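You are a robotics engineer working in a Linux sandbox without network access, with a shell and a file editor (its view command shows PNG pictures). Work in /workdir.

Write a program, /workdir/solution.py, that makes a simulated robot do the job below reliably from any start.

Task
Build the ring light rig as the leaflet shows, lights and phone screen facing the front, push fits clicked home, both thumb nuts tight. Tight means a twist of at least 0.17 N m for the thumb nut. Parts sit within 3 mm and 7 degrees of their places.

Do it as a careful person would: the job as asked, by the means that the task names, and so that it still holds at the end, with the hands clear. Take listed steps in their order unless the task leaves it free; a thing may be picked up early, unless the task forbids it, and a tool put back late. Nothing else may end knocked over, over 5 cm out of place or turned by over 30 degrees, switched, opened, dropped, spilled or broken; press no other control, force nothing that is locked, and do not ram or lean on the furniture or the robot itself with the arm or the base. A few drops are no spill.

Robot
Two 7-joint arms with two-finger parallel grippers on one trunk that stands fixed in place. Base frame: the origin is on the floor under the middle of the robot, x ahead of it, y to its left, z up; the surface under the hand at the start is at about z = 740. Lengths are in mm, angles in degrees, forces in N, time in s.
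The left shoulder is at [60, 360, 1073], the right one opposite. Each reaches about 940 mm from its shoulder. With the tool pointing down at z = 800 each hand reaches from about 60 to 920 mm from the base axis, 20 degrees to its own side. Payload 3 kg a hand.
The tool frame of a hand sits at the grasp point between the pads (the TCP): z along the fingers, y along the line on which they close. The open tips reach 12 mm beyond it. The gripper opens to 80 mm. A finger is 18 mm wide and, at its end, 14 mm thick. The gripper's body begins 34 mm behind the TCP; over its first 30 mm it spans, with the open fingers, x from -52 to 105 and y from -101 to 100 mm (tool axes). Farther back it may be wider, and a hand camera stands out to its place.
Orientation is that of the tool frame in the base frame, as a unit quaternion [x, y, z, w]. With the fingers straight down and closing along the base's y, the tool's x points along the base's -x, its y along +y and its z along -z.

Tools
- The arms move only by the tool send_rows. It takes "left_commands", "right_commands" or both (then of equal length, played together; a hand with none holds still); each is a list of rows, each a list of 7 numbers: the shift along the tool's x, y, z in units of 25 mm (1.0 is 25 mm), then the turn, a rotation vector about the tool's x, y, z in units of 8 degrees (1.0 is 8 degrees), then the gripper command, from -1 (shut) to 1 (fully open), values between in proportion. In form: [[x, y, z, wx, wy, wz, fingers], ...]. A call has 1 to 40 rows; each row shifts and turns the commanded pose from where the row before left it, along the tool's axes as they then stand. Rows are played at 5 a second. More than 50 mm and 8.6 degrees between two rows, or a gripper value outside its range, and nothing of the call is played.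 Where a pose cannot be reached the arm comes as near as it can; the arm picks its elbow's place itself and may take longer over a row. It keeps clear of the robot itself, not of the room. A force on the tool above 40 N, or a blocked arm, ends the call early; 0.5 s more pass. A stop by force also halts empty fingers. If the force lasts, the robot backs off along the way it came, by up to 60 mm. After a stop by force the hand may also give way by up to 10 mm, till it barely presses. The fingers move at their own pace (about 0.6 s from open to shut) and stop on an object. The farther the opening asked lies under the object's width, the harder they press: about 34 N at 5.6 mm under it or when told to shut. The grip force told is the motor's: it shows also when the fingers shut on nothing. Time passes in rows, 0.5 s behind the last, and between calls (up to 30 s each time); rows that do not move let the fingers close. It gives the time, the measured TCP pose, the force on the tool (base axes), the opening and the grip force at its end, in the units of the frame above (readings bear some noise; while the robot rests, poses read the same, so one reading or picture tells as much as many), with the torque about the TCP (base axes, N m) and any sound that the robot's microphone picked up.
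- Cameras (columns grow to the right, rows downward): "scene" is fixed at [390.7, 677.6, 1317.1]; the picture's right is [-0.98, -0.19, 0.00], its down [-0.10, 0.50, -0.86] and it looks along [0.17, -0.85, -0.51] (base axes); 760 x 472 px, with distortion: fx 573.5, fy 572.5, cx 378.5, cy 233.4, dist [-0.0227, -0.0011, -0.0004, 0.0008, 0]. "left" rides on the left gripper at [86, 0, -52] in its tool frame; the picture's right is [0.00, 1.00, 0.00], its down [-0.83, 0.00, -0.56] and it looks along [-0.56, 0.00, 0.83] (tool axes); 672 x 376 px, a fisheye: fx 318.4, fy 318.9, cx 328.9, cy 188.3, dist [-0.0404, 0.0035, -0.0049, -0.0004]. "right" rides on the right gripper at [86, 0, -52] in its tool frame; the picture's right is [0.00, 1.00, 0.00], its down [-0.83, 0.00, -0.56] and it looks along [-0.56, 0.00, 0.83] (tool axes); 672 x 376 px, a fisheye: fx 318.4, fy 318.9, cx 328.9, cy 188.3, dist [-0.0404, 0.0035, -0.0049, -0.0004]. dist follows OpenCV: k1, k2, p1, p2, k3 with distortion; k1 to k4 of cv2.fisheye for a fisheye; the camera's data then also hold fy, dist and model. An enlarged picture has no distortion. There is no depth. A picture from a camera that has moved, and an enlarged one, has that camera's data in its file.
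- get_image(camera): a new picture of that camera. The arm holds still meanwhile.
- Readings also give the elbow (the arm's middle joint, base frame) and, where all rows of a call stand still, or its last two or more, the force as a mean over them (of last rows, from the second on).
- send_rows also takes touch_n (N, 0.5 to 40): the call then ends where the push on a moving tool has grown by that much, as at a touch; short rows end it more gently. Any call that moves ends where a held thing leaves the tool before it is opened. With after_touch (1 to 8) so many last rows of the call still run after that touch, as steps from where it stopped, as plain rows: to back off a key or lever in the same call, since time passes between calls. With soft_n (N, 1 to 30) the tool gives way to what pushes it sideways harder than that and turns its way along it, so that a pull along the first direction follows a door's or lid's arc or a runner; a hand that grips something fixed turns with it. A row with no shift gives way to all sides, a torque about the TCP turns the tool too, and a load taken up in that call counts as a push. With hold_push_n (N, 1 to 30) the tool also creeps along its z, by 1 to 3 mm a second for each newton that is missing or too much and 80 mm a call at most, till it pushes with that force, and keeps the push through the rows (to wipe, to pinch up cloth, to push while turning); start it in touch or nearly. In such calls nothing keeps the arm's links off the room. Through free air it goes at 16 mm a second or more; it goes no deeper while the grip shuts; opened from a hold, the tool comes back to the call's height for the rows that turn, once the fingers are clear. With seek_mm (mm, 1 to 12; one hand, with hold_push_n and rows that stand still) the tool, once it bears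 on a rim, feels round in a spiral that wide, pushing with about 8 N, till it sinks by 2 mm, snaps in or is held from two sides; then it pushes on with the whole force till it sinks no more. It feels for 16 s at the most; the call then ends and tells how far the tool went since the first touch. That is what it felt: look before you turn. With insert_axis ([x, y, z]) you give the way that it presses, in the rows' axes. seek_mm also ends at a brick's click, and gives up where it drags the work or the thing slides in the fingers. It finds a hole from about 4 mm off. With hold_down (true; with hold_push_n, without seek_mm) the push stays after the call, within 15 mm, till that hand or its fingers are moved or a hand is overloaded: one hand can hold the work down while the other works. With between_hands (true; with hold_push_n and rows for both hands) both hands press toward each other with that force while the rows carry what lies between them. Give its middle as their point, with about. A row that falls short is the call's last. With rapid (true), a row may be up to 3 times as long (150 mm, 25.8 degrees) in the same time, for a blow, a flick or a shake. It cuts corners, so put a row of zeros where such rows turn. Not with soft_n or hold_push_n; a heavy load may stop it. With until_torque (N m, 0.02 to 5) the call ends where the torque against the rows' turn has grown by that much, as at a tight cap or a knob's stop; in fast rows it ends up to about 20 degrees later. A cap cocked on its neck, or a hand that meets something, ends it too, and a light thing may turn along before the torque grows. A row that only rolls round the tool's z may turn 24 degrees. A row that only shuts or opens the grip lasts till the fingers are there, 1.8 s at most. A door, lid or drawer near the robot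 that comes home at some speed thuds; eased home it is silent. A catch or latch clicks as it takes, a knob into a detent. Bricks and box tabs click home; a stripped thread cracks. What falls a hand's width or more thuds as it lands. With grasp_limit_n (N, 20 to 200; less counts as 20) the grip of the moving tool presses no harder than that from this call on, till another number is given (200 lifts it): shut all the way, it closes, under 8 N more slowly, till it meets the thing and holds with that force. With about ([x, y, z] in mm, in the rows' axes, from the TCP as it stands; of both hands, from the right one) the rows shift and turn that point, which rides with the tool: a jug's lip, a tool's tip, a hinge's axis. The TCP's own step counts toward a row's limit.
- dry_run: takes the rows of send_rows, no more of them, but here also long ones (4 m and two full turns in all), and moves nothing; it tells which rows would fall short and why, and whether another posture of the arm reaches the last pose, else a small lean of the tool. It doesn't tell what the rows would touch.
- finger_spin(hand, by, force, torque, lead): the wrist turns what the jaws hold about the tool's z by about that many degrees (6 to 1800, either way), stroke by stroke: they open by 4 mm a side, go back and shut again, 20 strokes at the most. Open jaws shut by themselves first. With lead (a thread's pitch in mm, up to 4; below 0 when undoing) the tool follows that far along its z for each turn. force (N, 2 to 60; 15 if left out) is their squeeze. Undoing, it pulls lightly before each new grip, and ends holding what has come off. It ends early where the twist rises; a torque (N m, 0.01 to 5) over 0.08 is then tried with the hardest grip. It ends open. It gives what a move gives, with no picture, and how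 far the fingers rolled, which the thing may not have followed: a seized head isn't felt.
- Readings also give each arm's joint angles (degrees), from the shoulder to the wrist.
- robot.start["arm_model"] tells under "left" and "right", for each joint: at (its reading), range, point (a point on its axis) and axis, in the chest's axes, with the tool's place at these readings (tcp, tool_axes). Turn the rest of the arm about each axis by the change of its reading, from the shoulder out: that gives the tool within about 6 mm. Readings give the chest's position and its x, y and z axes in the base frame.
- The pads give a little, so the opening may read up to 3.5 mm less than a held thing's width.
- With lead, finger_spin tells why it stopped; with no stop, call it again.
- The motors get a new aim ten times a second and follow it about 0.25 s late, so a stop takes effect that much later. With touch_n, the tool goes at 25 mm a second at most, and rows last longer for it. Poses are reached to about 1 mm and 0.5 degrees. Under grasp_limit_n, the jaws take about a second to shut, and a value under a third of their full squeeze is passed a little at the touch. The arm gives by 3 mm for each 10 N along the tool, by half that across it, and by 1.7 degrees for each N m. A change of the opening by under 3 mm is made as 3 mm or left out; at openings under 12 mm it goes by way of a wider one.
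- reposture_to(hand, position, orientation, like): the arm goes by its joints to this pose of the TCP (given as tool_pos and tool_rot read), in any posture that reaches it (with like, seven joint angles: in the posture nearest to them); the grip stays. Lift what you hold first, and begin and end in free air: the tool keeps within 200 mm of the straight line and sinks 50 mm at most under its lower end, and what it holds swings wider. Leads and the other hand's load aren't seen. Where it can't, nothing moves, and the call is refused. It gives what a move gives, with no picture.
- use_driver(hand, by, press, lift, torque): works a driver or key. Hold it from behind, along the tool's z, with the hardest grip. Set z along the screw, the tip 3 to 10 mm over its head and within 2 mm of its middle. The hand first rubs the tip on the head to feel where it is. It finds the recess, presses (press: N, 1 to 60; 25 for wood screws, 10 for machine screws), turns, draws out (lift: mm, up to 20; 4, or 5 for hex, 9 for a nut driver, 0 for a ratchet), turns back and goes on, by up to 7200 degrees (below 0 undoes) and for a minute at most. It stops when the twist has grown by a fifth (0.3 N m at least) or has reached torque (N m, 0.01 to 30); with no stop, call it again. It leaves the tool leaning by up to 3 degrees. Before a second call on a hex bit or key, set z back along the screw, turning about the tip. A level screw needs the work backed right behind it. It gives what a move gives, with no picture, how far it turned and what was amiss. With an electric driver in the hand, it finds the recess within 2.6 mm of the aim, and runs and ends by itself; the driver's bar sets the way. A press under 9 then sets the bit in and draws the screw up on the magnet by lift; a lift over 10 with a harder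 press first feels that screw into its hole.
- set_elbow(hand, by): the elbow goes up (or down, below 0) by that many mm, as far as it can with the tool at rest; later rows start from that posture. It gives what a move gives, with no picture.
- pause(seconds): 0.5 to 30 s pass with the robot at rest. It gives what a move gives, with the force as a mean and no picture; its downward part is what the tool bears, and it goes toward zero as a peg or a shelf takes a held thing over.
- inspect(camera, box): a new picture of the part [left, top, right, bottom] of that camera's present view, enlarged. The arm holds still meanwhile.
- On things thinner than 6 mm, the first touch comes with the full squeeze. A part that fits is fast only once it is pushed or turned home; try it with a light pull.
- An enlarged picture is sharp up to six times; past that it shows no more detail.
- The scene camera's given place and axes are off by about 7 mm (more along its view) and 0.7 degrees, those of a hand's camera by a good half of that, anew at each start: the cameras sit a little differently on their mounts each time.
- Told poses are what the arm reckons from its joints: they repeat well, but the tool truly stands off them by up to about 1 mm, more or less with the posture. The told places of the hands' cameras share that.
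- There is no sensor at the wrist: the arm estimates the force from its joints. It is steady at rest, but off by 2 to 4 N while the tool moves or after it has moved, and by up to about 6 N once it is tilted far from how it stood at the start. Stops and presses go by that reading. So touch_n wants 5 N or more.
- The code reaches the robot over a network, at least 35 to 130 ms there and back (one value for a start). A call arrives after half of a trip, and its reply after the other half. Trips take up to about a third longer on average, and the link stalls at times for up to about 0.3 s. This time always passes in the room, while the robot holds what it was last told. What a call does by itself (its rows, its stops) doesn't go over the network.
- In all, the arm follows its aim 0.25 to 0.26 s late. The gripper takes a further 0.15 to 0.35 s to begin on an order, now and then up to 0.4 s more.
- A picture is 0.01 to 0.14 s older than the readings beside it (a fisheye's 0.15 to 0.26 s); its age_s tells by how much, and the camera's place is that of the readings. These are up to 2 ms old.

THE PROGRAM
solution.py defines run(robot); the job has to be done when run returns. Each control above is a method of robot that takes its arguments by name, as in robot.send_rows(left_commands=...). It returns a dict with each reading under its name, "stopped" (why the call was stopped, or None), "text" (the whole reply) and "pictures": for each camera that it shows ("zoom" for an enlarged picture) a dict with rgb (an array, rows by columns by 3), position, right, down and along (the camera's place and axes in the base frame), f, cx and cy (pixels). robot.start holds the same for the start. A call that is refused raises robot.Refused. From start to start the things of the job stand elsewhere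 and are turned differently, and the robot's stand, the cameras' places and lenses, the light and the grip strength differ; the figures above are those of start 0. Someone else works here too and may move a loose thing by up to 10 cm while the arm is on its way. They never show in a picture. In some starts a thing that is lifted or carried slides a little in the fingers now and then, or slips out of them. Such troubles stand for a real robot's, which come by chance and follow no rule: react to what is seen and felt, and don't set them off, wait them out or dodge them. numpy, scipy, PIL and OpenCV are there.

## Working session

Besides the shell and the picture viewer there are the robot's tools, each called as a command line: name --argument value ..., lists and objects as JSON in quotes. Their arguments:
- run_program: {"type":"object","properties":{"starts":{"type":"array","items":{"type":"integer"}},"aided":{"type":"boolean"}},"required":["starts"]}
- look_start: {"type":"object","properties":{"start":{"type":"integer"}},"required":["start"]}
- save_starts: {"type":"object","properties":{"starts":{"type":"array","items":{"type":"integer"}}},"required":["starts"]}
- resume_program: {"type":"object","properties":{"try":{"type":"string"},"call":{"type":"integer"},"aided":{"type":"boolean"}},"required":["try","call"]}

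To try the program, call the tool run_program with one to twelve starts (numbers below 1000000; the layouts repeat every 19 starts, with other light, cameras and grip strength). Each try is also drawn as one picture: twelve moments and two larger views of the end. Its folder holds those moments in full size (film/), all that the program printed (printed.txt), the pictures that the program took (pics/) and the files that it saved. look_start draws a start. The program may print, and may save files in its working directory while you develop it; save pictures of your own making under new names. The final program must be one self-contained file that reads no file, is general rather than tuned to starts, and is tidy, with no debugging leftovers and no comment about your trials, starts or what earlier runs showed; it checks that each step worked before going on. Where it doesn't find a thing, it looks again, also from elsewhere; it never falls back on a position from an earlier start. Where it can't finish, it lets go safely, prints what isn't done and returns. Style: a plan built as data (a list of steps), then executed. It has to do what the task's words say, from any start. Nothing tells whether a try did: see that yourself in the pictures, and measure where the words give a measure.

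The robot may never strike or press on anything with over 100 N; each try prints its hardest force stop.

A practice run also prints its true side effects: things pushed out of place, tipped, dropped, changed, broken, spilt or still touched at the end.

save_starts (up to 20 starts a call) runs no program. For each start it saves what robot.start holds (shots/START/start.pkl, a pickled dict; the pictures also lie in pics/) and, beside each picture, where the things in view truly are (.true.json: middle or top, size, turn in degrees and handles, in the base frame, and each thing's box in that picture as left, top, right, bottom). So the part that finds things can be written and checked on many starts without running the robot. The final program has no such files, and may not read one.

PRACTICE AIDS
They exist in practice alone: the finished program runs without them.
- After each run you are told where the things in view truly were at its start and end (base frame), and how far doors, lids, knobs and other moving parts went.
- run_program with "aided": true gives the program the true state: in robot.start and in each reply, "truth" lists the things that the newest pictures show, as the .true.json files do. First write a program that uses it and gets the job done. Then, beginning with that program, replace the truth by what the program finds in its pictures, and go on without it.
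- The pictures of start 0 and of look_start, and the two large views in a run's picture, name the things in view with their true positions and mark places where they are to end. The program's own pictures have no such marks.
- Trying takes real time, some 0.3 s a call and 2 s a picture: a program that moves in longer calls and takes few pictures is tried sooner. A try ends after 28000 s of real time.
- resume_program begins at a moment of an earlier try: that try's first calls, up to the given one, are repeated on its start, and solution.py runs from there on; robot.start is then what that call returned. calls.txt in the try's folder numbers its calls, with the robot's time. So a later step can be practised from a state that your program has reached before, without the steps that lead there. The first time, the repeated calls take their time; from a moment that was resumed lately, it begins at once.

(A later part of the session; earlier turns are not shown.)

```bash
cd /workdir && cat src/30_views.py src/40_kinematics.py; cat dev/build.py; ls dev runs states 2>/dev/null
```

```text
# ---------------------------------------------------------------------------------------------
# Pictures, and fitting shapes to their edges
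# ---------------------------------------------------------------------------------------------

def in_sight(points, eye, balls, shapes):
    """Which points are hidden from the eye neither by the balls nor by the placed shapes."""
    way, far = unit(points - eye), np.linalg.norm(points - eye, axis=1)
    centres, radii = balls[0] - eye, balls[1] + 2
    apart_from_eye = np.linalg.norm(centres, axis=1) > radii + 10
    centres, radii = centres[apart_from_eye], radii[apart_from_eye]
    along = way @ centres.T
    free = ~((np.sum(centres ** 2, 1) - along ** 2 < radii ** 2) & (along > 0) & (along < far[:, None])).any(1)
    for shape, T in shapes:
        near = free & (np.linalg.norm(np.cross(way, apply(T, shape.middle) - eye), axis=1) < shape.radius)
        if near.any():
            back = inverse(T)
            free[near] = ~shape.hides(apply(back, points[near] - 1.5 * way[near]), apply(back, eye))
    return free


class View:
    """One picture with its camera, and the balls that cover the robot as it stood."""

    def __init__(self, picture, side, correction, balls, wood=None):
        self.side, self.balls = side, balls
        self.camera = pose(picture["position"], axes(picture["along"], np.asarray(picture["down"], float))) @ correction
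        self.focal = np.array([picture["f"], picture.get("fy", picture["f"])], float)
        self.centre = np.array([picture["cx"], picture["cy"]], float)
        self.fisheye = picture.get("model") == "fisheye"
        self.lens = np.asarray(picture.get("dist", ()), float)
        self.image = cv2.GaussianBlur(np.ascontiguousarray(picture["rgb"], np.float32), (0, 0), 0.8)
        self.size = np.array(self.image.shape[1::-1])
        self.wood = table_colour(self) if wood is None else wood

    def moved(self, twist):
        other = copy.copy(self)
        other.camera = self.camera @ from_twist(twist)
        return other

    @property
    def eye(self):
        return self.camera[:3, 3]

    @cached_property
    def hues(self):
        return hue_map(self)

    def bend(self, angle):
        return angle * (1 + sum(k * angle ** (2 * i + 2) for i, k in enumerate(self.lens)))

    def pixels(self, local):
        """Where points given in the camera's frame fall."""
        if self.fisheye:
            off = np.maximum(np.linalg.norm(local[..., :2], axis=-1, keepdims=True), 1e-9)
            flat = local[..., :2] / off * self.bend(np.minimum(np.arctan2(off, local[..., 2:]), 1.45))
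        else:
            flat = local[..., :2] / np.maximum(local[..., 2:], 1.0)
        return flat * self.focal + self.centre

    def project(self, points):
        return self.pixels(apply(inverse(self.camera), points))

    def rays(self, pixels):
        flat = (np.asarray(pixels, float) - self.centre) / self.focal
        off = np.maximum(np.linalg.norm(flat, axis=-1, keepdims=True), 1e-9)
        grid = np.linspace(0, 1.3, 200)
        angle = np.interp(off, self.bend(grid), grid) if self.fisheye else np.arctan(off)
        return np.concatenate([flat / off * np.sin(angle), np.cos(angle)], axis=-1) @ self.camera[:3, :3].T

    def on_level(self, pixels, z):
        """Where the rays through these pixels meet a level plane."""
        rays = self.rays(pixels)
        return self.eye + rays * (z - self.eye[2]) / np.minimum(rays[..., 2:], -0.02)

    def lookup(self, layer, pixels):
        column, row = np.moveaxis(np.clip(pixels + 0.5, 0, self.size - 1).astype(int), -1, 0)
        return layer[row, column]

    def covers(self, pixels, margin=3):
        inside = np.all((pixels >= margin) & (pixels <= self.size - 1 - margin), axis=-1)
        if self.fisheye:
            inside &= np.linalg.norm((pixels - self.centre) / self.focal, axis=-1) < 1.0
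        return inside

    def visible_edges(self, shape, T, others=()):
        """The indices of the shape's edge points that this picture should show."""
        eye = apply(inverse(T), self.eye)
        way = unit(eye - shape.edge)
        front_a, front_b = np.sum(way * shape.normal_a, 1), np.sum(way * shape.normal_b, 1)
        shown = np.where(shape.sharp, np.maximum(front_a, front_b) > 0.12, False) | (front_a * front_b < 0)
        shown &= np.abs(np.sum(way * shape.tangent, 1)) < 0.97
        index = np.flatnonzero(shown)
        index = index[self.covers(self.project(apply(T, shape.edge[index])))]
        index = index[~shape.hides(shape.edge[index] + 0.15 * unit(shape.normal_a + shape.normal_b)[index], eye)]
        return index[in_sight(apply(T, shape.edge[index]), self.eye, self.balls, others)]


class Trace:
    """A shape's visible edge points in one view, with the picture's edges found across each of them."""

    def __init__(self, view, shape, T, index, reach):
        self.points, self.share = apply(T, shape.edge[index]), shape.share[index]
        tangent, pixels = shape.tangent[index] @ T[:3, :3].T, view.project(self.points)
        self.outward = unit(np.cross(self.points - view.eye, tangent))
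        along = unit(view.project(self.points + 0.1 * tangent) - pixels)
        across = along @ np.array([[0, 1], [-1, 0]])
        mm = 0.1 / np.sum((view.project(self.points + 0.1 * self.outward) - pixels) * across, 1)
        self.pixel = np.abs(mm)
        half = int(np.clip(reach / np.median(self.pixel), 4, 90)) + 2
        steps = np.arange(-half, half + 1)
        profile = 0
        for side in (-2, 0, 2) if np.median(self.pixel) < 0.5 else (-1, 0, 1):
            at = ((pixels + side * along)[:, None] + steps[:, None] * across[:, None]).astype(np.float32)
            profile += cv2.remap(view.image, at[..., 0], at[..., 1], cv2.INTER_LINEAR, borderMode=cv2.BORDER_REPLICATE) / 3
        slope = np.linalg.norm(profile[:, 2:] - profile[:, :-2], axis=2) / 2
        flanks = np.pad(slope, ((0, 0), (4, 4)), "edge")
        ridge = np.maximum(slope - 0.45 * (flanks[:, :-8] + flanks[:, 8:]), 0)[:, 1:-1]
        left, mid, right = slope[:, :-2], slope[:, 1:-1], slope[:, 2:]
        ridge[(mid < left) | (mid <= right)] = 0
        fraction = np.clip(0.5 * (left - right) / np.minimum(left - 2 * mid + right, -1e-6), -0.5, 0.5)
        best = np.argsort(-ridge, axis=1)[:, :4]
        height = np.take_along_axis(ridge, best, 1)
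        self.offsets = (steps[2:-2][best] + np.take_along_axis(fraction, best, 1)) * mm[:, None]
        self.strength = height ** 2 / (height ** 2 + 2.0 ** 2) * (0.6 + 0.4 * height / (height + 10))

    def slopes(self, frame):
        """How far each point moves across its edge under a small twist in this frame."""
        moment = np.radians(np.cross(self.points - frame[:3, 3], self.outward))
        return np.hstack([self.outward @ frame[:3, :3], moment @ frame[:3, :3]])

    def match(self, moved, width):
        """For each point, once moved so far, its gap to the picture's edges near it and how well these support it."""
        gaps = moved[:, None] - self.offsets
        weight = self.strength * np.exp(-0.5 * (gaps / np.maximum(width, 0.7 * self.pixel)[:, None]) ** 2)
        return (weight * gaps).sum(1) / np.maximum(weight.sum(1), 1e-9), weight.max(1)


Guess = namedtuple("Guess", "shape pose frame spread riders", defaults=[()])
Fit = namedtuple("Fit", "poses support mounts")


def fit(guesses, views, others=(), reach=8.0, shake=(0.7, 0.1), mount=(0.01, 0.01)):
    """Fits shapes to the views' edges. A guess, and the placed shapes that ride on it, may be off by its spread
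    (a twist in its frame), each view by `shake` and each hand's camera by `mount` (mm, degrees). Gives the poses,
    the share of each guess's edges that the pictures bear out, and the twists that correct the two cameras."""
    spread = np.concatenate([guess.spread for guess in guesses] + [np.repeat(shake, 3)] * len(views) + [np.repeat(mount, 3)] * 2)
    values = np.zeros((len(spread) // 6, 6))
    moved = lambda i, T: guesses[i].frame @ from_twist(values[i]) @ inverse(guesses[i].frame) @ T
    members = [(i, shape, T) for i, guess in enumerate(guesses) for shape, T in [guess[:2], *guess.riders]]
    support = np.zeros((len(guesses), 2))
    for stage in np.geomspace(reach, 1.5, 3):
        shapes, traced, traces = [(shape, moved(i, T)) for i, shape, T in members], values.copy(), []
        for k, view in enumerate(views, len(guesses)):
            arm = len(values) - 2 + SIDES.index(view.side)
            view = view.moved(values[k] + values[arm])
            for n, (shape, T) in enumerate(shapes):
                i, index = members[n][0], view.visible_edges(shape, T, shapes[:n] + shapes[n + 1:] + list(others))
                if len(index):
                    trace = Trace(view, shape, T, index, 1.5 * stage)
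                    slopes = np.hstack([trace.slopes(guesses[i].frame)] + 2 * [-trace.slopes(view.camera)])
                    traces.append((trace, slopes, (6 * np.array([[i], [k], [arm]]) + np.arange(6)).ravel()))
        for width in stage * np.geomspace(0.6, 0.2, 8):
            normal, pull = np.diag(spread ** -2.0), values.ravel() / spread ** 2
            support[:] = 0
            for trace, slopes, columns in traces:
                gap, borne = trace.match(slopes @ (values - traced).ravel()[columns], width)
                weight = trace.share * borne / (borne + 0.15) / np.maximum(2 * width, 1.5 * trace.pixel) ** 2
                normal[np.ix_(columns, columns)] += slopes.T @ (slopes * weight[:, None])
                pull[columns] += slopes.T @ (weight * gap)
                support[columns[0] // 6] += np.array([borne, np.ones(len(borne))]) @ (trace.share / np.maximum(trace.pixel, 0.5))
            values = values - np.linalg.solve(normal, pull).reshape(-1, 6)
    return Fit([moved(i, guess.pose) for i, guess in enumerate(guesses)], support[:, 0] / (support[:, 1] + 5), values[-2:])


# ---------------------------------------------------------------------------------------------
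# Arm kinematics, for many postures at once
# ---------------------------------------------------------------------------------------------

class Kinematics:
    """One arm, built from the robot's own description of it."""

    EASY = np.array([0, 10, 0, 110, 0, 55, -45.0])
    STIFFNESS = np.array([0.3, 0.1, 1.0, 0.1, 0.6, 0.1, 0.15])

    def __init__(self, start, side):
        model = start["arm_model"][side]
        chest = pose(start["chest position"], np.transpose(start["chest axes"]))
        self.at = np.array(model["at"], float)
        self.low, self.high = np.array(model["range"], float).T
        self.point = apply(chest, np.array(model["point"], float))
        self.axis = unit(np.array(model["axis"], float) @ chest[:3, :3].T)
        self.tool = chest @ pose(model["tcp"], axes(model["tool_axes"][2], np.array(model["tool_axes"][1], float)))
        self.cross = np.array([np.cross(a, np.eye(3)).T for a in self.axis])
        self.shoulder = self.point[1]
        p, a, tool = self.point, self.axis, self.tool[:3, 2]
        forearm = a[4] * np.sign(a[4] @ (p[4] - p[3]))
        rods = [(0, p[0] - 200 * Z, p[0], 85), (0, p[1] - 60 * a[1], p[1] + 60 * a[1], 70), (1, p[1], p[2], 66),
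                (2, p[3] - 55 * a[3], p[3] + 55 * a[3], 66), (3, p[4] - 385 * forearm, p[4] - 200 * forearm, 62),
                (4, p[5] - 75 * a[5], p[5] + 75 * a[5], 52), (5, p[5], p[6] - 107 * tool, 52),
                (5, p[6] - 140 * tool, p[6] - 70 * tool, 48)]
        rods += [(4, p[5] + 80 * side * a[5], p[5] + 25 * side * a[5] - 200 * forearm, 45) for side in (-1, 1)]
        strings = [chain(rod[1:]) for rod in rods]
        self.ball_centre, self.ball_radius = joined(*strings)
        self.ball_link = np.concatenate([[rod[0]] * len(radii) for rod, (_, radii) in zip(rods, strings)])

    def links(self, q):
        """How each of the seven links has moved since the described posture: shape (n, 7, 4, 4)."""
        angle = np.radians(np.atleast_2d(q) - self.at)[..., None, None]
        R = np.eye(3) + np.sin(angle) * self.cross + (1 - np.cos(angle)) * (self.cross @ self.cross)
        T = np.zeros(R.shape[:2] + (4, 4))
        T[..., :3, :3], T[..., 3, 3] = R, 1
        T[..., :3, 3] = self.point - (R @ self.point[..., None])[..., 0]
        for k in range(1, 7):
            T[:, k] = T[:, k - 1] @ T[:, k]
        return T

    def forward(self, q):
        return self.links(q)[:, 6] @ self.tool

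    def solve(self, goals, q, rounds=30, relax=0.25):
        """Damped least squares from the postures q toward the goals; gives postures and which of them arrived."""
        q = np.array(np.broadcast_to(q, (len(goals), 7)), float)
        low, high = self.low + 3, self.high - 3
        low[3] = 32
        for k in range(rounds):
            T = self.links(q)
            tool = T[:, 6] @ self.tool
            spin = rotation_vectors(goals[:, :3, :3] @ tool[:, :3, :3].transpose(0, 2, 1))
            error = np.hstack([(goals[:, :3, 3] - tool[:, :3, 3]) / 300, spin])
            size = np.linalg.norm(error, axis=1, keepdims=True)
            if k == rounds - 1:
                break
            axis = (T[..., :3, :3] @ self.axis[..., None])[..., 0]
            point = (T[..., :3, :3] @ self.point[..., None])[..., 0] + T[..., :3, 3]
            J = np.concatenate([np.cross(axis, tool[:, None, :3, 3] - point) / 300, axis], 2).transpose(0, 2, 1)
            room = np.minimum(q - low, high - q)
            pull = np.radians(self.EASY - q) * (self.STIFFNESS + np.clip(1 - room / 20, 0, 1)) * relax * (k < rounds - 6)
            error = error * np.minimum(1, 0.6 / np.maximum(size, 1e-9)) - (J @ pull[..., None])[..., 0]
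            free = np.ones_like(q)
            for _ in range(2):
                weighted = J * free[:, None]
                gram = weighted @ J.transpose(0, 2, 1) + (1e-4 + 0.02 * np.minimum(size, 1)[..., None]) * np.eye(6)
                step = np.degrees(pull + (weighted.transpose(0, 2, 1) @ np.linalg.solve(gram, error[..., None]))[..., 0])
                free = np.where((q + step < low) | (q + step > high), 0.02, free)
            q = np.clip(q + step, low, high)
        return q, size[:, 0] < 0.003

    def postures(self, goals):
        """For each goal the easiest posture that reaches it, and its strain (infinite if there is none)."""
        goals = np.asarray(goals)
        best, cost = np.tile(self.EASY, (len(goals), 1)), np.full(len(goals), np.inf)
        wrist = goals[:, :3, 3] - 207 * goals[:, :3, 2]
        near = np.flatnonzero(np.linalg.norm(wrist - self.shoulder, axis=1) < 810)
        seeds = [(0, 0, 40), (0, 0, -130), (40, -80, -45), (-40, 80, -45), (40, -80, -170), (-40, 80, 80)]
        for k, (third, fifth, last) in enumerate(seeds):
            todo = near if k < 2 else near[cost[near] > 2]
            if len(todo):
                q, reached = self.solve(goals[todo], np.array([0, 15, third, 105, fifth, 50, last], float))
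                strain = np.where(reached, self.strain(q), np.inf)
                better = strain < cost[todo]
                best[todo[better]], cost[todo[better]] = q[better], strain[better]
        return best, cost

    def strain(self, q):
        """Grows near the joints' limits, with the arm stretched out and with the elbow swung aside."""
        room = np.minimum(q - self.low, self.high - q)
        return (3 * np.sum(np.clip(1 - room / 25, 0, 1) ** 2, -1) + 3 * np.clip((58 - q[..., 3]) / 25, 0, 2) ** 2
                + (q[..., 2] / 80) ** 2 + (q[..., 4] / 130) ** 2)

    def balls(self, q):
        """Balls that cover the arm from its foot to its wrist, for each posture."""
        T = self.links(q)[:, self.ball_link]
        return (T[..., :3, :3] @ self.ball_centre[..., None])[..., 0] + T[..., :3, 3], self.ball_radius


def chain(*rods):
    """Centres and radii of balls strung along rods (one end, other end, radius)."""
    balls = [np.r_[centre, radius] for a, b, radius in rods
             for centre in np.linspace(a, b, 1 + int(np.ceil(np.linalg.norm(np.subtract(a, b)) / max(0.9 * radius, 6))))]
    return np.array(balls)[:, :3], np.array(balls)[:, 3]


FINGER = chain(*[((x, y, 10), (x, y, -8), 2) for x in (-7, 7) for y in (2, 11)],
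               ((0, 7, 5), (0, 8, -7), 7), ((0, 13, -16), (0, 17, -30), 10.5))
PALM = chain(*[((0, -83, z), (0, 83, z), 21) for z in (-55, -87)], *[((x, -95, -41), (x, 95, -41), 7) for x in (-13, 13)],
             *[((-42, y, -52), (-42, y, -68), 12) for y in (-7, 7)],
             ((0, 0, -125), (0, 0, -160), 47), ((0, -68, -128), (0, 68, -128), 33),
             ((30, 0, -95), (70, 0, -78), 12), ((91, 0, -63), (91, 0, -63), 23))
CAMERA = pose((86, 0, -52), axes((-0.561, 0, 0.828), -np.array([0.828, 0, 0.561])))


def hand_balls(tools, openings):
    """Balls that cover the hand, for each tool pose and opening."""
    tools = np.reshape(tools, (-1, 4, 4))
    finger = FINGER[0] + np.multiply.outer(np.broadcast_to(openings, len(tools)) / 2, Y)[:, None]
    local = np.concatenate([finger, finger * (1, -1, 1), np.broadcast_to(PALM[0], (len(tools), *PALM[0].shape))], 1)
    return apply(tools, local), np.r_[FINGER[1], FINGER[1], PALM[1]]


def joined(*balls):
    return np.concatenate([centres for centres, _ in balls], -2), np.concatenate([radii for _, radii in balls])


def clearance(centres, radii, obstacles, enough):
    """For each set of balls its distance from the nearest of the placed shapes, but no more than enough."""
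    least = np.full(len(centres), float(enough))
    if not len(centres):
        return least
    low, high = (centres - radii[:, None]).min(1) - enough, (centres + radii[:, None]).max(1) + enough
    for shape, T in obstacles:
        corners = apply(T, shape.points)
        sets = np.flatnonzero(np.all((low < corners.max(0)) & (high > corners.min(0)), 1))
        local = apply(inverse(T), centres[sets].reshape(-1, 3)).reshape(len(sets), len(radii), 3)
        outside = np.linalg.norm(np.maximum(np.maximum(shape.low - local, local - shape.high), 0), axis=2)
        row, ball = np.nonzero(outside - radii < enough)
        if len(row):
            distance = shape.distance(local[row, ball])
            distance = np.where(distance > 0, np.maximum(distance, outside[row, ball]), distance)
            np.minimum.at(least, sets[row], distance - radii[ball])
    return least


def ball_gap(centres, radii, other):
    """For each set of balls its distance from one other set."""
    low, high = (other[0] - other[1][:, None]).min(0), (other[0] + other[1][:, None]).max(0)
    outside = np.linalg.norm(np.maximum(np.maximum(low - centres, centres - high), 0), axis=2) - radii
    row, ball = np.nonzero(outside < 60)
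    least = np.full(len(centres), 60.0)
    for part in np.array_split(np.arange(len(row)), 1 + len(row) // 20000):
        gaps = (cdist(centres[row[part], ball[part]], other[0]) - other[1]).min(1) - radii[ball[part]]
        np.minimum.at(least, row[part], gaps)
    return least


"""build.py final | dev [stop=K] [resume=runs/xxx/stateK.pkl] [extra=file] [raw=0]"""
import sys,glob,re,pickle,base64,zlib
opt=dict(a.split('=') for a in sys.argv[2:])
s=''.join(open(f).read() for f in sorted(glob.glob('/workdir/src/*.py')))
if sys.argv[1]=='final':
    s=''.join(l for l in s.splitlines(True) if not l.rstrip().endswith('# dev'))
else:
    s+='\n\n'+open('/workdir/dev/hook.py').read()
    if 'stop' in opt: s+=f"Dev.stop={opt['stop']}\n"
    if 'raw' in opt: s+=f"Dev.raw={opt['raw']}\n"
    if 'resume' in opt:
        b=open(opt['resume'],'rb').read(); print('resume at call',pickle.loads(b)['calls'])
        s+=f"Dev.resume=pickle.loads(zlib.decompress(base64.b64decode({base64.b64encode(zlib.compress(b))!r})))\n"
    if 'extra' in opt: s+=open(opt['extra']).read()
compile(s,'solution','exec'); open('/workdir/solution.py','w').write(s); print(len(s.splitlines()),'lines')
dev:
armlit.py
ba.py
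ba0.pkl
ba0.py
ba1.pkl
ba1.py
base.py
build.py
c1.py
c2.py
c3.py
c4.py
c5.py
c6.py
dims.py
e1.py
e2.py
e3.py
e4.py
e5.py
e6.py
e7.py
e8.py
g1.py
geometry_ba.py
head.py
hook.py
k1.py
k2.py
leafrow0.png
leafrow1.png
leafrow2.png
lib.py
m1.png
m2.png
m3.png
m4.png
m5.png
mock.py
mont.py
o1.txt
o2.txt
pics.py
sub.py
t1.py
t10.py
t11.py
t2.py
t3.py
t4.py
t5.py
t6.py
t7.py
t8.py
t9.py
tr.sh
tri.py
views_ba.py
x1.py
x2.py
x3.py

runs:
002_start0
003_start0
004_start0
005_start4
006_start2
007_start2
008_start2
009_start0
010_start0
011_start0
011_start1
011_start2
011_start3
011_start4
011_start5
011_start6
011_start7
011_start8
011_start9
012_start1
013_start1
014_start1
015_start1
016_start1
017_start1
018_start1
019_start1
020_start1
021_start1
022_start1

states:
1.pkl
```

```bash
cd /workdir && cat dev/hook.py dev/mock.py dev/sub.py dev/tr.sh dev/pics.py
```

```text
# ---- development hooks
import pickle, base64, time, zlib
DEBUG = False
np.set_printoptions(precision=2, suppress=True, linewidth=200)
class Dev: calls=0; pics=0; clock=0; truth=[]; resume=None; stop=None; start=None; raw=True; log=None
def trace(text): print(f"[{Dev.calls} t{Dev.clock:.0f}] {text}",file=Dev.log or open('trace.txt','a'),flush=True)
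def print(*a,**k):
    import builtins; builtins.print(*a,**k)
    if not k and not Dev.log: trace('PRINT '+' '.join(map(str,a)))
def trace_call(cell, control, a):
    r=cell.reading; Dev.clock=r['clock']
    if control=='pause': return
    side=a.get('hand') or ('left' if 'left_commands' in a else 'right'); arm=cell.arms[SIDES.index(side)]
    rows=a.get(side+'_commands')
    extra={k:v for k,v in a.items() if k not in('hand','left_commands','right_commands','position','orientation','like')}
    trace(f"  {side[0]} {control[:6]} {len(rows) if rows else ''} {extra or ''} -> {r[side+'_tool_pos']} F{r[side+'_ft_force']} M{r[side+'_moment']} w{r[side+'_grip_width']}/{r[side+'_finger_force']:.0f}"
          +(f" dq{np.abs(arm.joints-a['like']).max():.0f}" if 'like' in a else '')+(f" HEARD {r['heard']}" if r.get('heard') else '')+(f" STOP {r['stopped'].replace('the force on the tool changed by as much as was asked','touch').split('; the commanded')[0].replace('stopped in ','')[:150]}" if r['stopped'] else ''))
TRUE_NAME={'base':'weighted base','phone':'pink phone','column':'square column','first thumb nut':'thumb nut','second thumb nut':'thumb nut'}
def true_gap(thing,T):
    if T is None: return 'NONE'
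    m=apply(T,thing.kind.hull.middle); c=[t for t in Dev.truth if t['name']==TRUE_NAME.get(thing.name,thing.name)]
    if not c: return ''
    t=min(c,key=lambda t:np.linalg.norm(m-t['centre'])); return f"vs truth {(m-t['centre']).round(1)} (z {t['foot_top_z']} yaw {t['yaw']} tilt {t['tilt']})"
def draw(view,items,others):
    im=np.ascontiguousarray(view.image[...,::-1].astype(np.uint8))
    for i,(sh,T) in enumerate(items):
        for u in view.project(apply(T,sh.edge[view.visible_edges(sh,T,items[:i]+items[i+1:]+others)])):
            cv2.circle(im,tuple((u*16).astype(int).tolist()),14,[(0,255,0),(255,0,255)][i%2],-1,cv2.LINE_AA,4)
    return im
def trace_look(cell, views, things, poses, text):
    Dev.pics+=1
    trace(f"#{Dev.pics} {text}: "+'; '.join(f"{t.name} {'' if T is None else apply(T,t.kind.hull.middle).round(1)} {true_gap(t,T)}" for t,T in zip(things,poses)))
    items=[(t.kind.shape,T) for t,T in zip(things,poses) if T is not None]
    ims=[draw(v,items,cell.shapes(things)) for v in views]; h=max(i.shape[0] for i in ims)
    cv2.imwrite(f"look{Dev.pics:03}.jpg",np.hstack([np.pad(i,((0,h-i.shape[0]),(0,0),(0,0))) for i in ims]))
    keep(f"look{Dev.pics:03}",cell,views,dict(things=[t.name for t in things],poses=poses))
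def keep(name,cell,views,more):
    if Dev.raw:
        slim=[{k:(cv2.imencode('.jpg',v.astype(np.uint8),[1,97])[1] if k=='image' else v) for k,v in view.__dict__.items() if k!='hues'} for view in views]
        pickle.dump(dict(views=slim,state=state_of(cell),truth=Dev.truth,**more),open(name+'.pkl','wb'))
def trace_survey(cell, views):
    Dev.pics+=1
    trace(f"#{Dev.pics} survey table {cell.table[0]} mounts {[to_twist(a.mount).round(1) for a in cell.arms]}")
    trace('; '.join(t.name[:9]+' '+(true_gap(t,t.pose).split('(')[0][9:] or ('NONE' if t.pose is None else str(apply(t.pose,t.kind.hull.middle).round()))) for t in cell.things.values()))
    ims=[draw(v,[(t.kind.shape,t.pose) for t in cell.placed()],[]) for v in views]; ims+=[0*ims[0]]*(len(ims)%2)
    cv2.imwrite(f"look{Dev.pics:03}.jpg",np.vstack([np.hstack(ims[k:k+2]) for k in range(0,len(ims),2)]))
    keep(f"look{Dev.pics:03}",cell,views,{})
def state_of(cell):
    return dict(things={n:{k:v for k,v in t.__dict__.items() if k!='kind'} for n,t in cell.things.items()},table=cell.table,explored=not cell.unexplored,calls=Dev.calls,pics=Dev.pics,start=Dev.start,
        reading={k:v for k,v in cell.reading.items() if k not in('pictures','truth','text')},
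        arms=[dict(mount=a.mount,wood=a.wood,opening=a.opening,grasp=a.grasp,held_width=a.held_width,sure=a.sure,load=a.load and a.load.name) for a in cell.arms])
def restore(cell,s):
    for n,d in s['things'].items(): cell.things[n].__dict__.update(d)
    cell.table=s['table']
    if s['explored']: cell.unexplored=[]
    for a,d in zip(cell.arms,s['arms']):
        a.__dict__.update(d); a.load=d['load'] and cell.things[d['load']]
def trace_step(cell, step):
    k=PLAN.index(step)
    if Dev.resume:
        if k<Dev.resume['step']: return True
        restore(cell,Dev.resume); Dev.pics=Dev.resume['pics']; cell.moving=True; Dev.resume=None
    if Dev.stop is not None and k>Dev.stop: return True
    trace(f"===== step {k} {step.part} (cpu {time.process_time():.0f})")
    pickle.dump(dict(state_of(cell),step=k),open(f'state{k}.pkl','wb'))
class Proxy:
    def __init__(s,robot):
        s.r=robot; s.Refused=robot.Refused; s.start=dict(robot.start)
        if Dev.resume: s.start={**Dev.resume['start'],**Dev.resume['reading']}; Dev.calls=Dev.resume['calls']
        Dev.start={k:v for k,v in s.start.items() if k not in('truth','text')}
        Dev.start['pictures']={h:{k:v for k,v in s.start['pictures'][h].items() if k!='rgb'} for h in SIDES}
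        s.start['pictures']={h:dict(p,rgb=np.zeros((376,672,3),np.uint8)) for h,p in Dev.start['pictures'].items()}
    def __getattr__(s,name):
        def f(**a):
            try: r=getattr(s.r,name)(**a)
            except s.Refused as e:
                trace(f"REFUSED {name} {e} { {k:np.round(v,2).tolist() for k,v in a.items() if k in('position','orientation','like')} } from {getattr(s,'last',None)}"); raise
            Dev.calls+=1
            if 'left_joint angles' in r: s.last=[r[h+'_joint angles'] for h in SIDES]
            if r.get('truth'): Dev.truth=r['truth']+[t for t in Dev.truth if t['name'] not in [u['name'] for u in r['truth']]]
            return r
        return f
_run=run
def run(robot): _run(Proxy(robot))
"""mock.py N|statefile... [-v]: kinematic dry run of the whole plan from a state after the survey; perception is stubbed"""
import os,sys,types,time
os.makedirs('/tmp/mock',exist_ok=True); sys.path.insert(0,'/workdir/dev')
import lib
from lib import *
G=lib.__dict__
exec(open('/workdir/dev/hook.py').read(),G); Dev=G['Dev']; os.chdir('/tmp/mock'); Dev.log=sys.stdout
VERB='-v' in sys.argv
class Robot:
    class Refused(Exception): pass
    def __init__(s,st):
        s.start=st; s.rd={k:v for k,v in st.items() if k not in('pictures','truth')}; s.K={h:Kinematics(st,h) for h in SIDES}; s.n=0; s.reps=0; s.cell=None
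    def put(s,h,T,q):
        q,ok=s.K[h].solve(T[None],q,20,relax=0.0)
        if not ok[0]: print('  !! unreachable',h,T[:3,3])
        s.rd[h+'_tool_pos']=T[:3,3].tolist(); s.rd[h+'_tool_rot']=Rotation.from_matrix(T[:3,:3]).as_quat().tolist(); s.rd[h+'_joint angles']=q[0].tolist()
    def out(s,dt,**k): s.n+=1; s.rd['clock']+=dt; return {**s.rd,'stopped':None,'text':'','heard':None,**k}
    def reposture_to(s,hand,position,orientation,like):
        s.reps+=1; s.put(hand,pose(position,Rotation.from_quat(orientation).as_matrix()),np.array(like)); return s.out(3)
    def pause(s,seconds): return s.out(seconds)
    def finger_spin(s,**k): return s.out(10,stopped='torque asked')
    def send_rows(s,touch_n=None,**k):
        more={}
        for h in SIDES:
            rows=k.get(h+'_commands')
            if rows:
                T=pose(s.rd[h+'_tool_pos'],Rotation.from_quat(s.rd[h+'_tool_rot']).as_matrix()); arm=s.cell.arms[SIDES.index(h)]
                for r in rows:
                    N=T@from_twist(np.r_[np.array(r[:3])*25,np.array(r[3:6])*8])
                    if touch_n and arm.load and (N@inverse(arm.grasp))[2,3]<Robot.floor: more=dict(stopped='touch',heard='snap' if touch_n>25 else None); break
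                    T=N
                s.put(h,T,np.array(s.rd[h+'_joint angles'])); w=(rows[-1][6]+1)*40; held=Robot.width.get(h,0)
                s.rd[h+'_grip_width']=max(w,held); s.rd[h+'_finger_force']=30*(w<held); n=len(rows)
                if w>held: Robot.width[h]=0
        return s.out(0.6+0.2*n,**more)
Robot.width={}
_take=Arm.take
def take(self,thing,grasp,width): Robot.width[self.side]=width-1; _take(self,thing,grasp,width)
Arm.take=take
def wrap(name,before):
    f=G[name]
    def g(*a,**k): before(*a,**k); return f(*a,**k)
    G[name]=g
wrap('hand_over',lambda g,t:print('  [handover',g.load.name,end='] '))
wrap('put_aside',lambda g,t=None:print('  [put aside',g.load.name,end='] '))
wrap('lay_down',lambda a,p:setattr(Robot,'floor',p[2,3]-0.5))
wrap('line_up',lambda a,s:setattr(Robot,'floor',task_of(a.cell,s).goal[2,3]-0.5))
def height(cell,step):
    p=cell.things[step.part]; p.pose=cell.things[step.host].pose@shift(*step.seat); return 0,p.pose
Arm.look=lambda s,p=None:None
G.update(locate=lambda a,t:True,measure=lambda arm,host,*a:host.pose,height_on_host=height,trace_look=lambda *a:0,slides=lambda *a:[],
  fit=lambda guesses,*a,**k:Fit([g.pose for g in guesses],np.ones(len(guesses)),None))
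def quiet(t):
    if 'base at' in t: print(t[8:],end='; ')
    if t.startswith('route'): print(t[6],t.split()[2],end=' ')
if not VERB: G.update(trace_call=lambda *a:0,trace=quiet)
KINDS={n:kind_of(n) for n,_ in THINGS}
def cell_of(a):
    s=pickle.load(open(f'/workdir/states/{a}.pkl' if a.isdigit() else '/workdir/'+a,'rb'))
    st={**s['start'],**s['reading']}; st['pictures']={h:dict(p,rgb=np.zeros((376,672,3),np.uint8)) for h,p in s['start']['pictures'].items()}
    r=Robot(st); r.cell=cell=Cell(r,{n:Thing(n,k) for n,k in KINDS.items()}); G['restore'](cell,s); return cell,s['step']
if __name__=='__main__':
    for a in [a for a in sys.argv[1:] if a!='-v']:
        cell,k=cell_of(a); t0=time.time(); r=cell.robot; print('== start',a)
        for step in PLAN[k:]:
            if not carry_out(cell,step): print('FAILED',step.part); break
        finish(cell); print('\ndone: calls',r.n,'repostures',r.reps,'clock %.0f cpu %.0f'%(r.rd['clock'],time.time()-t0),'base',to_twist(cell.things['base'].pose)[[0,1,5]].round())
import re
def sub(f,a,b):
    f='/workdir/'+f; s=open(f).read(); assert s.count(a)==1,(f,s.count(a),a); open(f,'w').write(s.replace(a,b))
def put(f,name,text):
    """replaces a top-level def/class (or appends it)"""
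    f='/workdir/'+f; s=open(f).read(); text=text.strip('\n')+'\n\n\n' if text.strip() else ''
    m=re.search(rf'^(def|class) {name}\b.*?(?=^\S|\Z)',s,re.S|re.M)
    open(f,'w').write(s[:m.start()]+text+s[m.end():] if m else s+text)
#!/bin/bash
# tr.sh run from-pattern to-pattern [width]
grep -v -E "repost[^S]*$" /workdir/runs/$1/trace.txt | sed -E "s/\(z \[[^)]*\]( yaw [-0-9.]+ tilt [0-9]+)\)/\1/g; s/\{'touch_n': ([0-9.]+)\}/T\1/; s/ +/ /g; s/, / /g; s/send_r //; s/ \((left|right) hand\)//; s/vs truth/vs/g; s/ t[0-9]+\]/]/" | awk -v a="$2" -v b="$3" '$0~a{p=1} b!=""&&$0~b{p=0} p' | cut -c1-${4:-200}
"""pics.py run k k k... -> /tmp/a.png"""
import sys,cv2,numpy as np
h=int(sys.argv[-1][1:]) if sys.argv[-1][0]=='h' else 400
ks=[a for a in sys.argv[2:] if a[0]!='h']
ims=[cv2.imread(f'/workdir/runs/{sys.argv[1]}/look{int(k):03}.jpg') for k in ks]
ims=[cv2.resize(i,(i.shape[1]*h//i.shape[0],h),interpolation=cv2.INTER_AREA) for i in ims]
rows=[[]]
for i in ims:
    if sum(j.shape[1] for j in rows[-1])+i.shape[1]>1650 and rows[-1]: rows.append([])
    rows[-1].append(i)
rows=[np.hstack(r) for r in rows]; w=max(r.shape[1] for r in rows)
cv2.imwrite('/tmp/a.png',np.vstack([np.pad(r,((0,0),(0,w-r.shape[1]),(0,0))) for r in rows]))
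```

```bash
cd /workdir && ls runs/022_start1 | head -80; grep -v "finger_spin" runs/022_start1/trace.txt | cut -c1-220 | tail -90
```

```text
calls.txt
film
film.png
look037.jpg
look037.pkl
look038.jpg
look038.pkl
look039.jpg
look039.pkl
look040.jpg
look040.pkl
look041.jpg
look041.pkl
look042.jpg
look042.pkl
look043.jpg
look043.pkl
look044.jpg
look044.pkl
look045.jpg
look045.pkl
look046.jpg
look046.pkl
look047.jpg
look047.pkl
look048.jpg
look048.pkl
look049.jpg
look049.pkl
look050.jpg
look050.pkl
look051.jpg
look051.pkl
look052.jpg
look052.pkl
look053.jpg
look053.pkl
look054.jpg
look054.pkl
look055.jpg
look055.pkl
look056.jpg
look056.pkl
look057.jpg
look057.pkl
look058.jpg
look058.pkl
look059.jpg
look059.pkl
look060.jpg
look060.pkl
pics
printed.txt
solution.py
state10.pkl
state11.pkl
state12.pkl
state9.pkl
trace.txt
[495 t1361] ring light sits [-2.4 -1.1  0.3  0.3 -1.2  0.1]
[495 t1361] ===== step 11 phone cradle (cpu 28)
[495 t1361] route right 4.3 grasp [ 0. -6.  8.] [ 0.   1.  -0.3] w28
[496 t1366]   r repost   -> [601.4, -324.3, 913.4] F[-0.4, -1.3, 0.2] M[0.15, -0.25, 0.06] w37.6/0 dq0
[497 t1369]   r repost   -> [506.6, -555.1, 826.0] F[0.7, -1.3, -0.9] M[0.26, -0.04, -0.02] w37.6/0 dq2
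[498 t1370]   r send_r 1  -> [506.8, -554.8, 826.0] F[0.8, -1.2, -0.9] M[0.27, -0.06, -0.03] w43.6/0
[500 t1372] #48 locate: phone cradle [ 514.6 -550.   752.8] vs truth [-0.4 -0.  -0.2] (z [735.0, 771.0] yaw -62.0 tilt 98)
[501 t1376]   r send_r 4 {'touch_n': 8.0} -> [530.4, -541.8, 760.9] F[1.0, -1.1, 0.8] M[0.07, 0.13, 0.03] w43.6/0
[502 t1377]   r send_r 1  -> [530.4, -541.8, 760.8] F[0.9, -1.1, 1.0] M[0.05, 0.1, 0.03] w28.1/36
[503 t1378]   r send_r 5  -> [530.7, -540.9, 800.9] F[1.0, -1.4, -0.5] M[0.1, -0.04, -0.01] w28.1/36
[504 t1382]   r repost   -> [468.1, -300.1, 871.2] F[-0.2, -3.9, -0.8] M[0.37, -0.18, 0.2] w28.1/36 dq5
[505 t1384]   r repost   -> [684.7, -208.8, 917.2] F[-0.9, -3.5, -0.6] M[0.22, -0.24, 0.35] w28.1/36 dq0
[506 t1387]   l repost   -> [728.0, 1.8, 968.9] F[-0.6, 2.1, 0.3] M[0.09, 0.1, 0.37] w51.2/0 dq0
[511 t1388] #49 fit [0.65 0.5 ] [0.66 0.5 ]: phone cradle [ 690.  -210.3  937.2] vs truth [-0.  -0.3  1.2] (z [909.0, 963.0] yaw 75.0 tilt 1); cross bar [ 717.  -217.3  866.6] vs truth [-0.  -0.3  0.6] (z [850.0, 881.0] 
[511 t1388] phone cradle off [ 0.3  0.7 47.2  0.7 -0.5 -0. ]
[512 t1393]   r send_r 3 {'touch_n': 8.0} -> [684.2, -208.6, 895.1] F[-0.8, -2.6, 0.8] M[0.15, -0.06, 0.4] w28.1/37
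[517 t1394] #50 fit [0.64 0.48] [0.65 0.5 ]: phone cradle [ 689.3 -210.3  914.6] vs truth [ 0.3 -0.3  1.6] (z [886.0, 941.0] yaw 75.0 tilt 1); cross bar [ 716.8 -217.5  866.2] vs truth [-0.2 -0.5  0.2] (z [850.0, 881.0] 
[517 t1394] phone cradle off [-0.  -0.2 24.9  0.4  0.2 -0.1]
[518 t1399]   r send_r 1 {'touch_n': 8.0} -> [683.9, -208.6, 890.4] F[-0.5, -2.3, 0.8] M[0.19, -0.11, 0.16] w28.1/36
[520 t1404]   r send_r 24 {'touch_n': 8.0} -> [684.4, -208.3, 873.3] F[-0.5, -2.4, 1.8] M[0.25, -0.12, 0.19] w28.1/36 STOP row 16 (right hand): touch
[520 t1404] lowered [-0.4 -0.1  3.1  0.1 -0.3 -0.2]
[521 t1407]   r send_r 25 {'touch_n': 16} -> [684.6, -208.3, 871.8] F[0.0, -2.7, 1.9] M[0.29, -0.18, 0.22] w28.1/36 HEARD pop STOP row 11 (right hand): touch
[521 t1407] lowered [-0.5  0.1  1.6  0.1 -0.1 -0.3]
[522 t1411]   r send_r 32 {'touch_n': 23} -> [683.7, -208.2, 865.9] F[-1.5, -2.4, 4.0] M[0.26, -0.06, 0.18] w28.1/36 STOP row 18 (right hand): touch
[522 t1411] lowered [-0.4 -0.7 -4.2  0.7  0.2 -0. ]
[523 t1415]   r send_r 39 {'touch_n': 31} -> [683.9, -208.0, 862.8] F[-1.5, -3.1, 5.6] M[0.2, 0.12, 0.23] w28.1/36 HEARD snap STOP row 17 (right hand): touch
[523 t1415] pushed [-0.6 -0.6 -7.3  0.2 -0.  -0. ]
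[524 t1417]   r send_r 1  -> [683.8, -208.2, 863.0] F[0.2, -2.9, -0.1] M[0.22, -0.1, 0.34] w39.9/0
[525 t1419]   r send_r 5  -> [629.8, -193.3, 877.5] F[0.5, -2.5, -1.1] M[0.17, -0.26, 0.18] w39.9/0
[528 t1420] #51 fit [0.63 0.43] [0.63 0.46]: phone cradle [ 690.5 -209.9  890.1] vs truth [0.5 0.1 1.1] (z [862.0, 916.0] yaw 75.0 tilt 0); cross bar [ 717.8 -217.4  866.1] vs truth [ 0.8 -0.4  0.1] (z [850.0, 881.0] yaw
[528 t1420] phone cradle sits [-0.2 -0.1  0.4  0.5 -0.  -0.3]
[528 t1420] ===== step 12 phone (cpu 39)
[528 t1420] route right 0.7 grasp [  0.   0. 120.] [ 0.   0.3 -1. ] w70
[529 t1425]   r repost   -> [568.9, -327.5, 947.6] F[-1.8, -2.0, -2.0] M[0.06, -0.27, 0.14] w39.9/0 dq5
[530 t1428]   r repost   -> [660.5, -460.1, 939.7] F[-1.5, -1.6, -0.2] M[0.26, -0.23, -0.06] w39.9/0 dq1
[531 t1430]   r send_r 1  -> [660.7, -459.9, 939.7] F[-1.3, -1.8, -0.2] M[0.3, -0.21, -0.07] w79.9/0
[533 t1431] #52 locate: phone [ 676.8 -447.9  823. ] vs truth [0.8 0.1 0. ] (z [752.0, 894.0] yaw -61.0 tilt 0)
[534 t1435]   r send_r 4 {'touch_n': 8.0} -> [676.7, -448.0, 872.1] F[0.7, 0.3, 0.2] M[-0.1, -0.08, -0.02] w79.9/0
[535 t1436]   r send_r 1  -> [676.6, -447.9, 871.6] F[1.2, 0.2, 0.0] M[-0.07, -0.02, 0.04] w70.0/36
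[536 t1438]   r send_r 4  -> [676.9, -447.5, 911.6] F[1.0, -0.6, -2.7] M[0.13, -0.16, -0.06] w70.0/36
[537 t1440]   r repost   -> [643.6, -383.0, 1068.8] F[0.0, -1.2, -3.0] M[0.27, -0.13, -0.03] w70.0/36 dq1
[538 t1442]   r repost   -> [690.7, -210.0, 1065.6] F[0.0, -2.1, -1.0] M[0.19, -0.23, -0.05] w70.0/36 dq1
[543 t1444] #53 fit [0.54 0.41] [0.56 0.52]: phone [ 690.6 -209.7 1018.5] vs truth [-0.4  0.3  0.5] (z [947.0, 1089.0] yaw -105.0 tilt 0); phone cradle [ 690.4 -209.6  889.7] vs truth [0.4 0.4 0.7] (z [862.0, 916.0] yaw 
[543 t1444] phone off [-0.1  0.6 57.8 -0.7  0.  -1.8]
[544 t1451]   r send_r 4 {'touch_n': 8.0} -> [689.1, -210.0, 1041.1] F[0.4, -1.0, -0.5] M[0.16, 0.02, 0.04] w70.0/35
[546 t1453]   r send_r 1 {'touch_n': 8.0} -> [688.4, -209.4, 1041.3] F[0.2, -0.9, -1.1] M[0.1, -0.04, 0.01] w70.0/36
[551 t1454] #54 fit [0.57 0.42] [0.58 0.58]: phone [ 689.3 -209.8  992.6] vs truth [0.3 0.2 0.6] (z [921.0, 1063.0] yaw -103.0 tilt 1); phone cradle [ 690.2 -209.3  889.8] vs truth [0.2 0.7 0.8] (z [862.0, 916.0] yaw 75.
[551 t1454] phone off [ 0.8  0.4 31.8  0.  -0.2  2.2]
[552 t1460]   r send_r 1 {'touch_n': 8.0} -> [688.6, -208.9, 1038.7] F[0.1, -0.9, -1.8] M[0.16, -0.14, -0.02] w70.0/36
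[557 t1461] #55 fit [0.58 0.43] [0.59 0.59]: phone [ 689.4 -208.9  990.7] vs truth [0.4 0.1 0.7] (z [919.0, 1061.0] yaw -105.0 tilt 1); phone cradle [ 690.1 -209.3  889.7] vs truth [0.1 0.7 0.7] (z [862.0, 916.0] yaw 75.
[557 t1461] phone off [-0.5  0.5 30.   0.1  0.1 -0. ]
[558 t1466]   r send_r 1 {'touch_n': 8.0} -> [688.8, -209.0, 1038.2] F[0.2, -1.0, -1.8] M[0.19, -0.12, -0.08] w70.0/36
[560 t1473]   r send_r 30 {'touch_n': 8.0} -> [687.7, -208.2, 1006.5] F[0.1, -2.4, -0.9] M[0.34, -0.04, -0.06] w70.0/36 STOP row 26 (right hand): touch
[560 t1473] lowered [-0.7 -1.2 -2.3  0.  -0.  -0. ]
[560 t1473] pushed [-0.7 -1.2 -2.3  0.  -0.  -0. ]
[561 t1474]   r send_r 1  -> [687.8, -208.2, 1006.5] F[0.7, -2.2, -0.7] M[0.39, -0.07, -0.05] w79.9/0
[562 t1476]   r send_r 5  -> [672.7, -204.6, 1063.9] F[2.5, -0.2, -0.9] M[-0.01, 0.05, -0.1] w79.9/0
[565 t1477] #56 fit [0.21 0.27] [0.24 0.42]: phone [ 681.  -204.5  979.1] vs truth [-0.   1.5 23.1] (z [885.0, 1027.0] yaw -105.0 tilt 7); phone cradle [ 688.3 -207.6  889.1] vs truth [0.3 1.4 3.1] (z [859.0, 914.0] yaw 
[565 t1477] phone sits [ 0.3 -3.8 19.3  1.1 -1.4 -1.1]
[565 t1477] PRINT phone: the phone is not on the phone cradle
[566 t1484]   r repost   -> [642.0, -410.9, 1177.6] F[0.3, -0.5, 0.4] M[0.16, -0.2, -0.06] w79.9/0 dq3
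[567 t1488]   r repost   -> [572.3, -561.1, 1103.6] F[1.7, 0.0, 1.7] M[0.0, 0.0, 0.0] w79.9/0 dq2
[570 t1492]   l repost   -> [572.1, 205.0, 1105.2] F[-1.3, -0.1, -0.2] M[-0.06, -0.13, 0.21] w51.2/0 dq1
[573 t1496]   l repost   -> [488.9, 160.9, 1120.1] F[-0.5, 2.2, -1.4] M[-0.19, -0.04, 0.03] w51.2/0 dq1
[574 t1499]   l repost   -> [385.2, 141.6, 1137.3] F[0.9, 0.5, 0.3] M[-0.03, 0.02, 0.07] w51.2/0 dq1
[577 t1503]   r repost   -> [576.9, -203.6, 1100.1] F[0.3, -0.6, 1.2] M[0.19, 0.08, -0.05] w79.9/0 dq1
[580 t1508]   r repost   -> [389.5, -392.3, 1145.6] F[-0.7, 0.6, 0.9] M[-0.02, -0.13, -0.05] w79.9/0 dq0
[582 t1509] #57 survey table [ 400. -895.] mounts [array([-1.5, -2.1,  4.9, -0.3, -0.1, -0.1]), array([ 1.8, -0.9,  1.5, -0.3,  0.3,  0.5])]
[582 t1509] base [-0.4  2.9 -0. ] ; leaflet [ 3.  -1.8 -0.5] ; ring ligh [-0.7  2.3 -1.5] ; cross bar [0.1 2.5 0.5] ; phone [ 143.3  602.2 -133. ] ; microphon [ 1.   2.5 -1. ] ; phone cra [1.  1.6 3. ] ; fill ligh [ 0.8 
[582 t1509] route left 1.2 grasp [  0.   0. 120.] [ 0.   0.5 -0.9] w70
[583 t1516]   l repost   -> [824.3, 361.2, 932.3] F[-0.5, -2.0, 0.8] M[0.2, -0.23, -0.02] w51.2/0 dq1
[584 t1517]   l send_r 1  -> [824.3, 361.0, 932.3] F[-0.6, -2.0, 0.9] M[0.19, -0.24, -0.02] w79.9/0
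[586 t1518] #58 locate: phone  NONE
[587 t1518] #59 search: phone  NONE
[587 t1518] PRINT phone: the phone is no longer where it was
[588 t1523]   r repost   -> [484.2, -474.3, 1162.0] F[-2.0, -1.5, 1.8] M[0.17, -0.25, -0.04] w79.9/0 dq1
[589 t1526]   r repost   -> [572.8, -560.8, 1103.1] F[0.7, 1.0, -0.2] M[-0.17, -0.11, -0.09] w79.9/0 dq2
[592 t1530]   l repost   -> [572.7, 205.1, 1105.6] F[-0.6, 1.4, -0.5] M[-0.15, -0.13, 0.08] w79.9/0 dq1
[595 t1534]   l repost   -> [488.4, 161.0, 1119.6] F[0.5, 2.5, -0.3] M[-0.11, 0.19, -0.01] w79.9/0 dq1
[596 t1537]   l repost   -> [385.5, 141.0, 1138.0] F[-0.1, 0.1, 0.0] M[0.08, 0.12, 0.11] w79.9/0 dq1
[599 t1541]   r repost   -> [576.0, -204.0, 1099.8] F[1.8, 0.0, -0.6] M[0.06, -0.07, -0.04] w79.9/0 dq1
[602 t1547]   r repost   -> [390.0, -392.7, 1145.1] F[0.4, 0.2, 0.0] M[0.1, -0.05, -0.04] w79.9/0 dq0
[604 t1548] #60 survey table [ 400. -895.] mounts [array([-1.5, -2.1,  4.9, -0.3, -0.1, -0.1]), array([ 1.8, -0.9,  1.5, -0.3,  0.3,  0.5])]
[604 t1548] base [-0.4  2.9 -0. ] ; leaflet [ 3.  -1.8 -0.5] ; ring ligh [-0.7  2.3 -1.5] ; cross bar [0.1 2.5 0.5] ; phone [ 150.3 -682.8 -133. ] ; microphon [ 1.   2.5 -1. ] ; phone cra [1.  1.6 3. ] ; fill ligh [ 0.8 
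[604 t1548] PRINT phone: no hand can get at the phone
[604 t1548] PRINT phone: no hand can get at the phone
[604 t1548] PRINT phone: no hand can get at the phone
[605 t1553]   l repost   -> [379.7, 468.2, 1119.9] F[0.2, -1.2, -0.7] M[0.13, 0.11, 0.05] w79.9/0 dq1
[606 t1554]   r repost   -> [380.4, -468.3, 1119.6] F[-0.4, -0.1, -1.9] M[-0.13, -0.09, -0.06] w79.9/0 dq1
[606 t1554] PRINT Not done: phone
```

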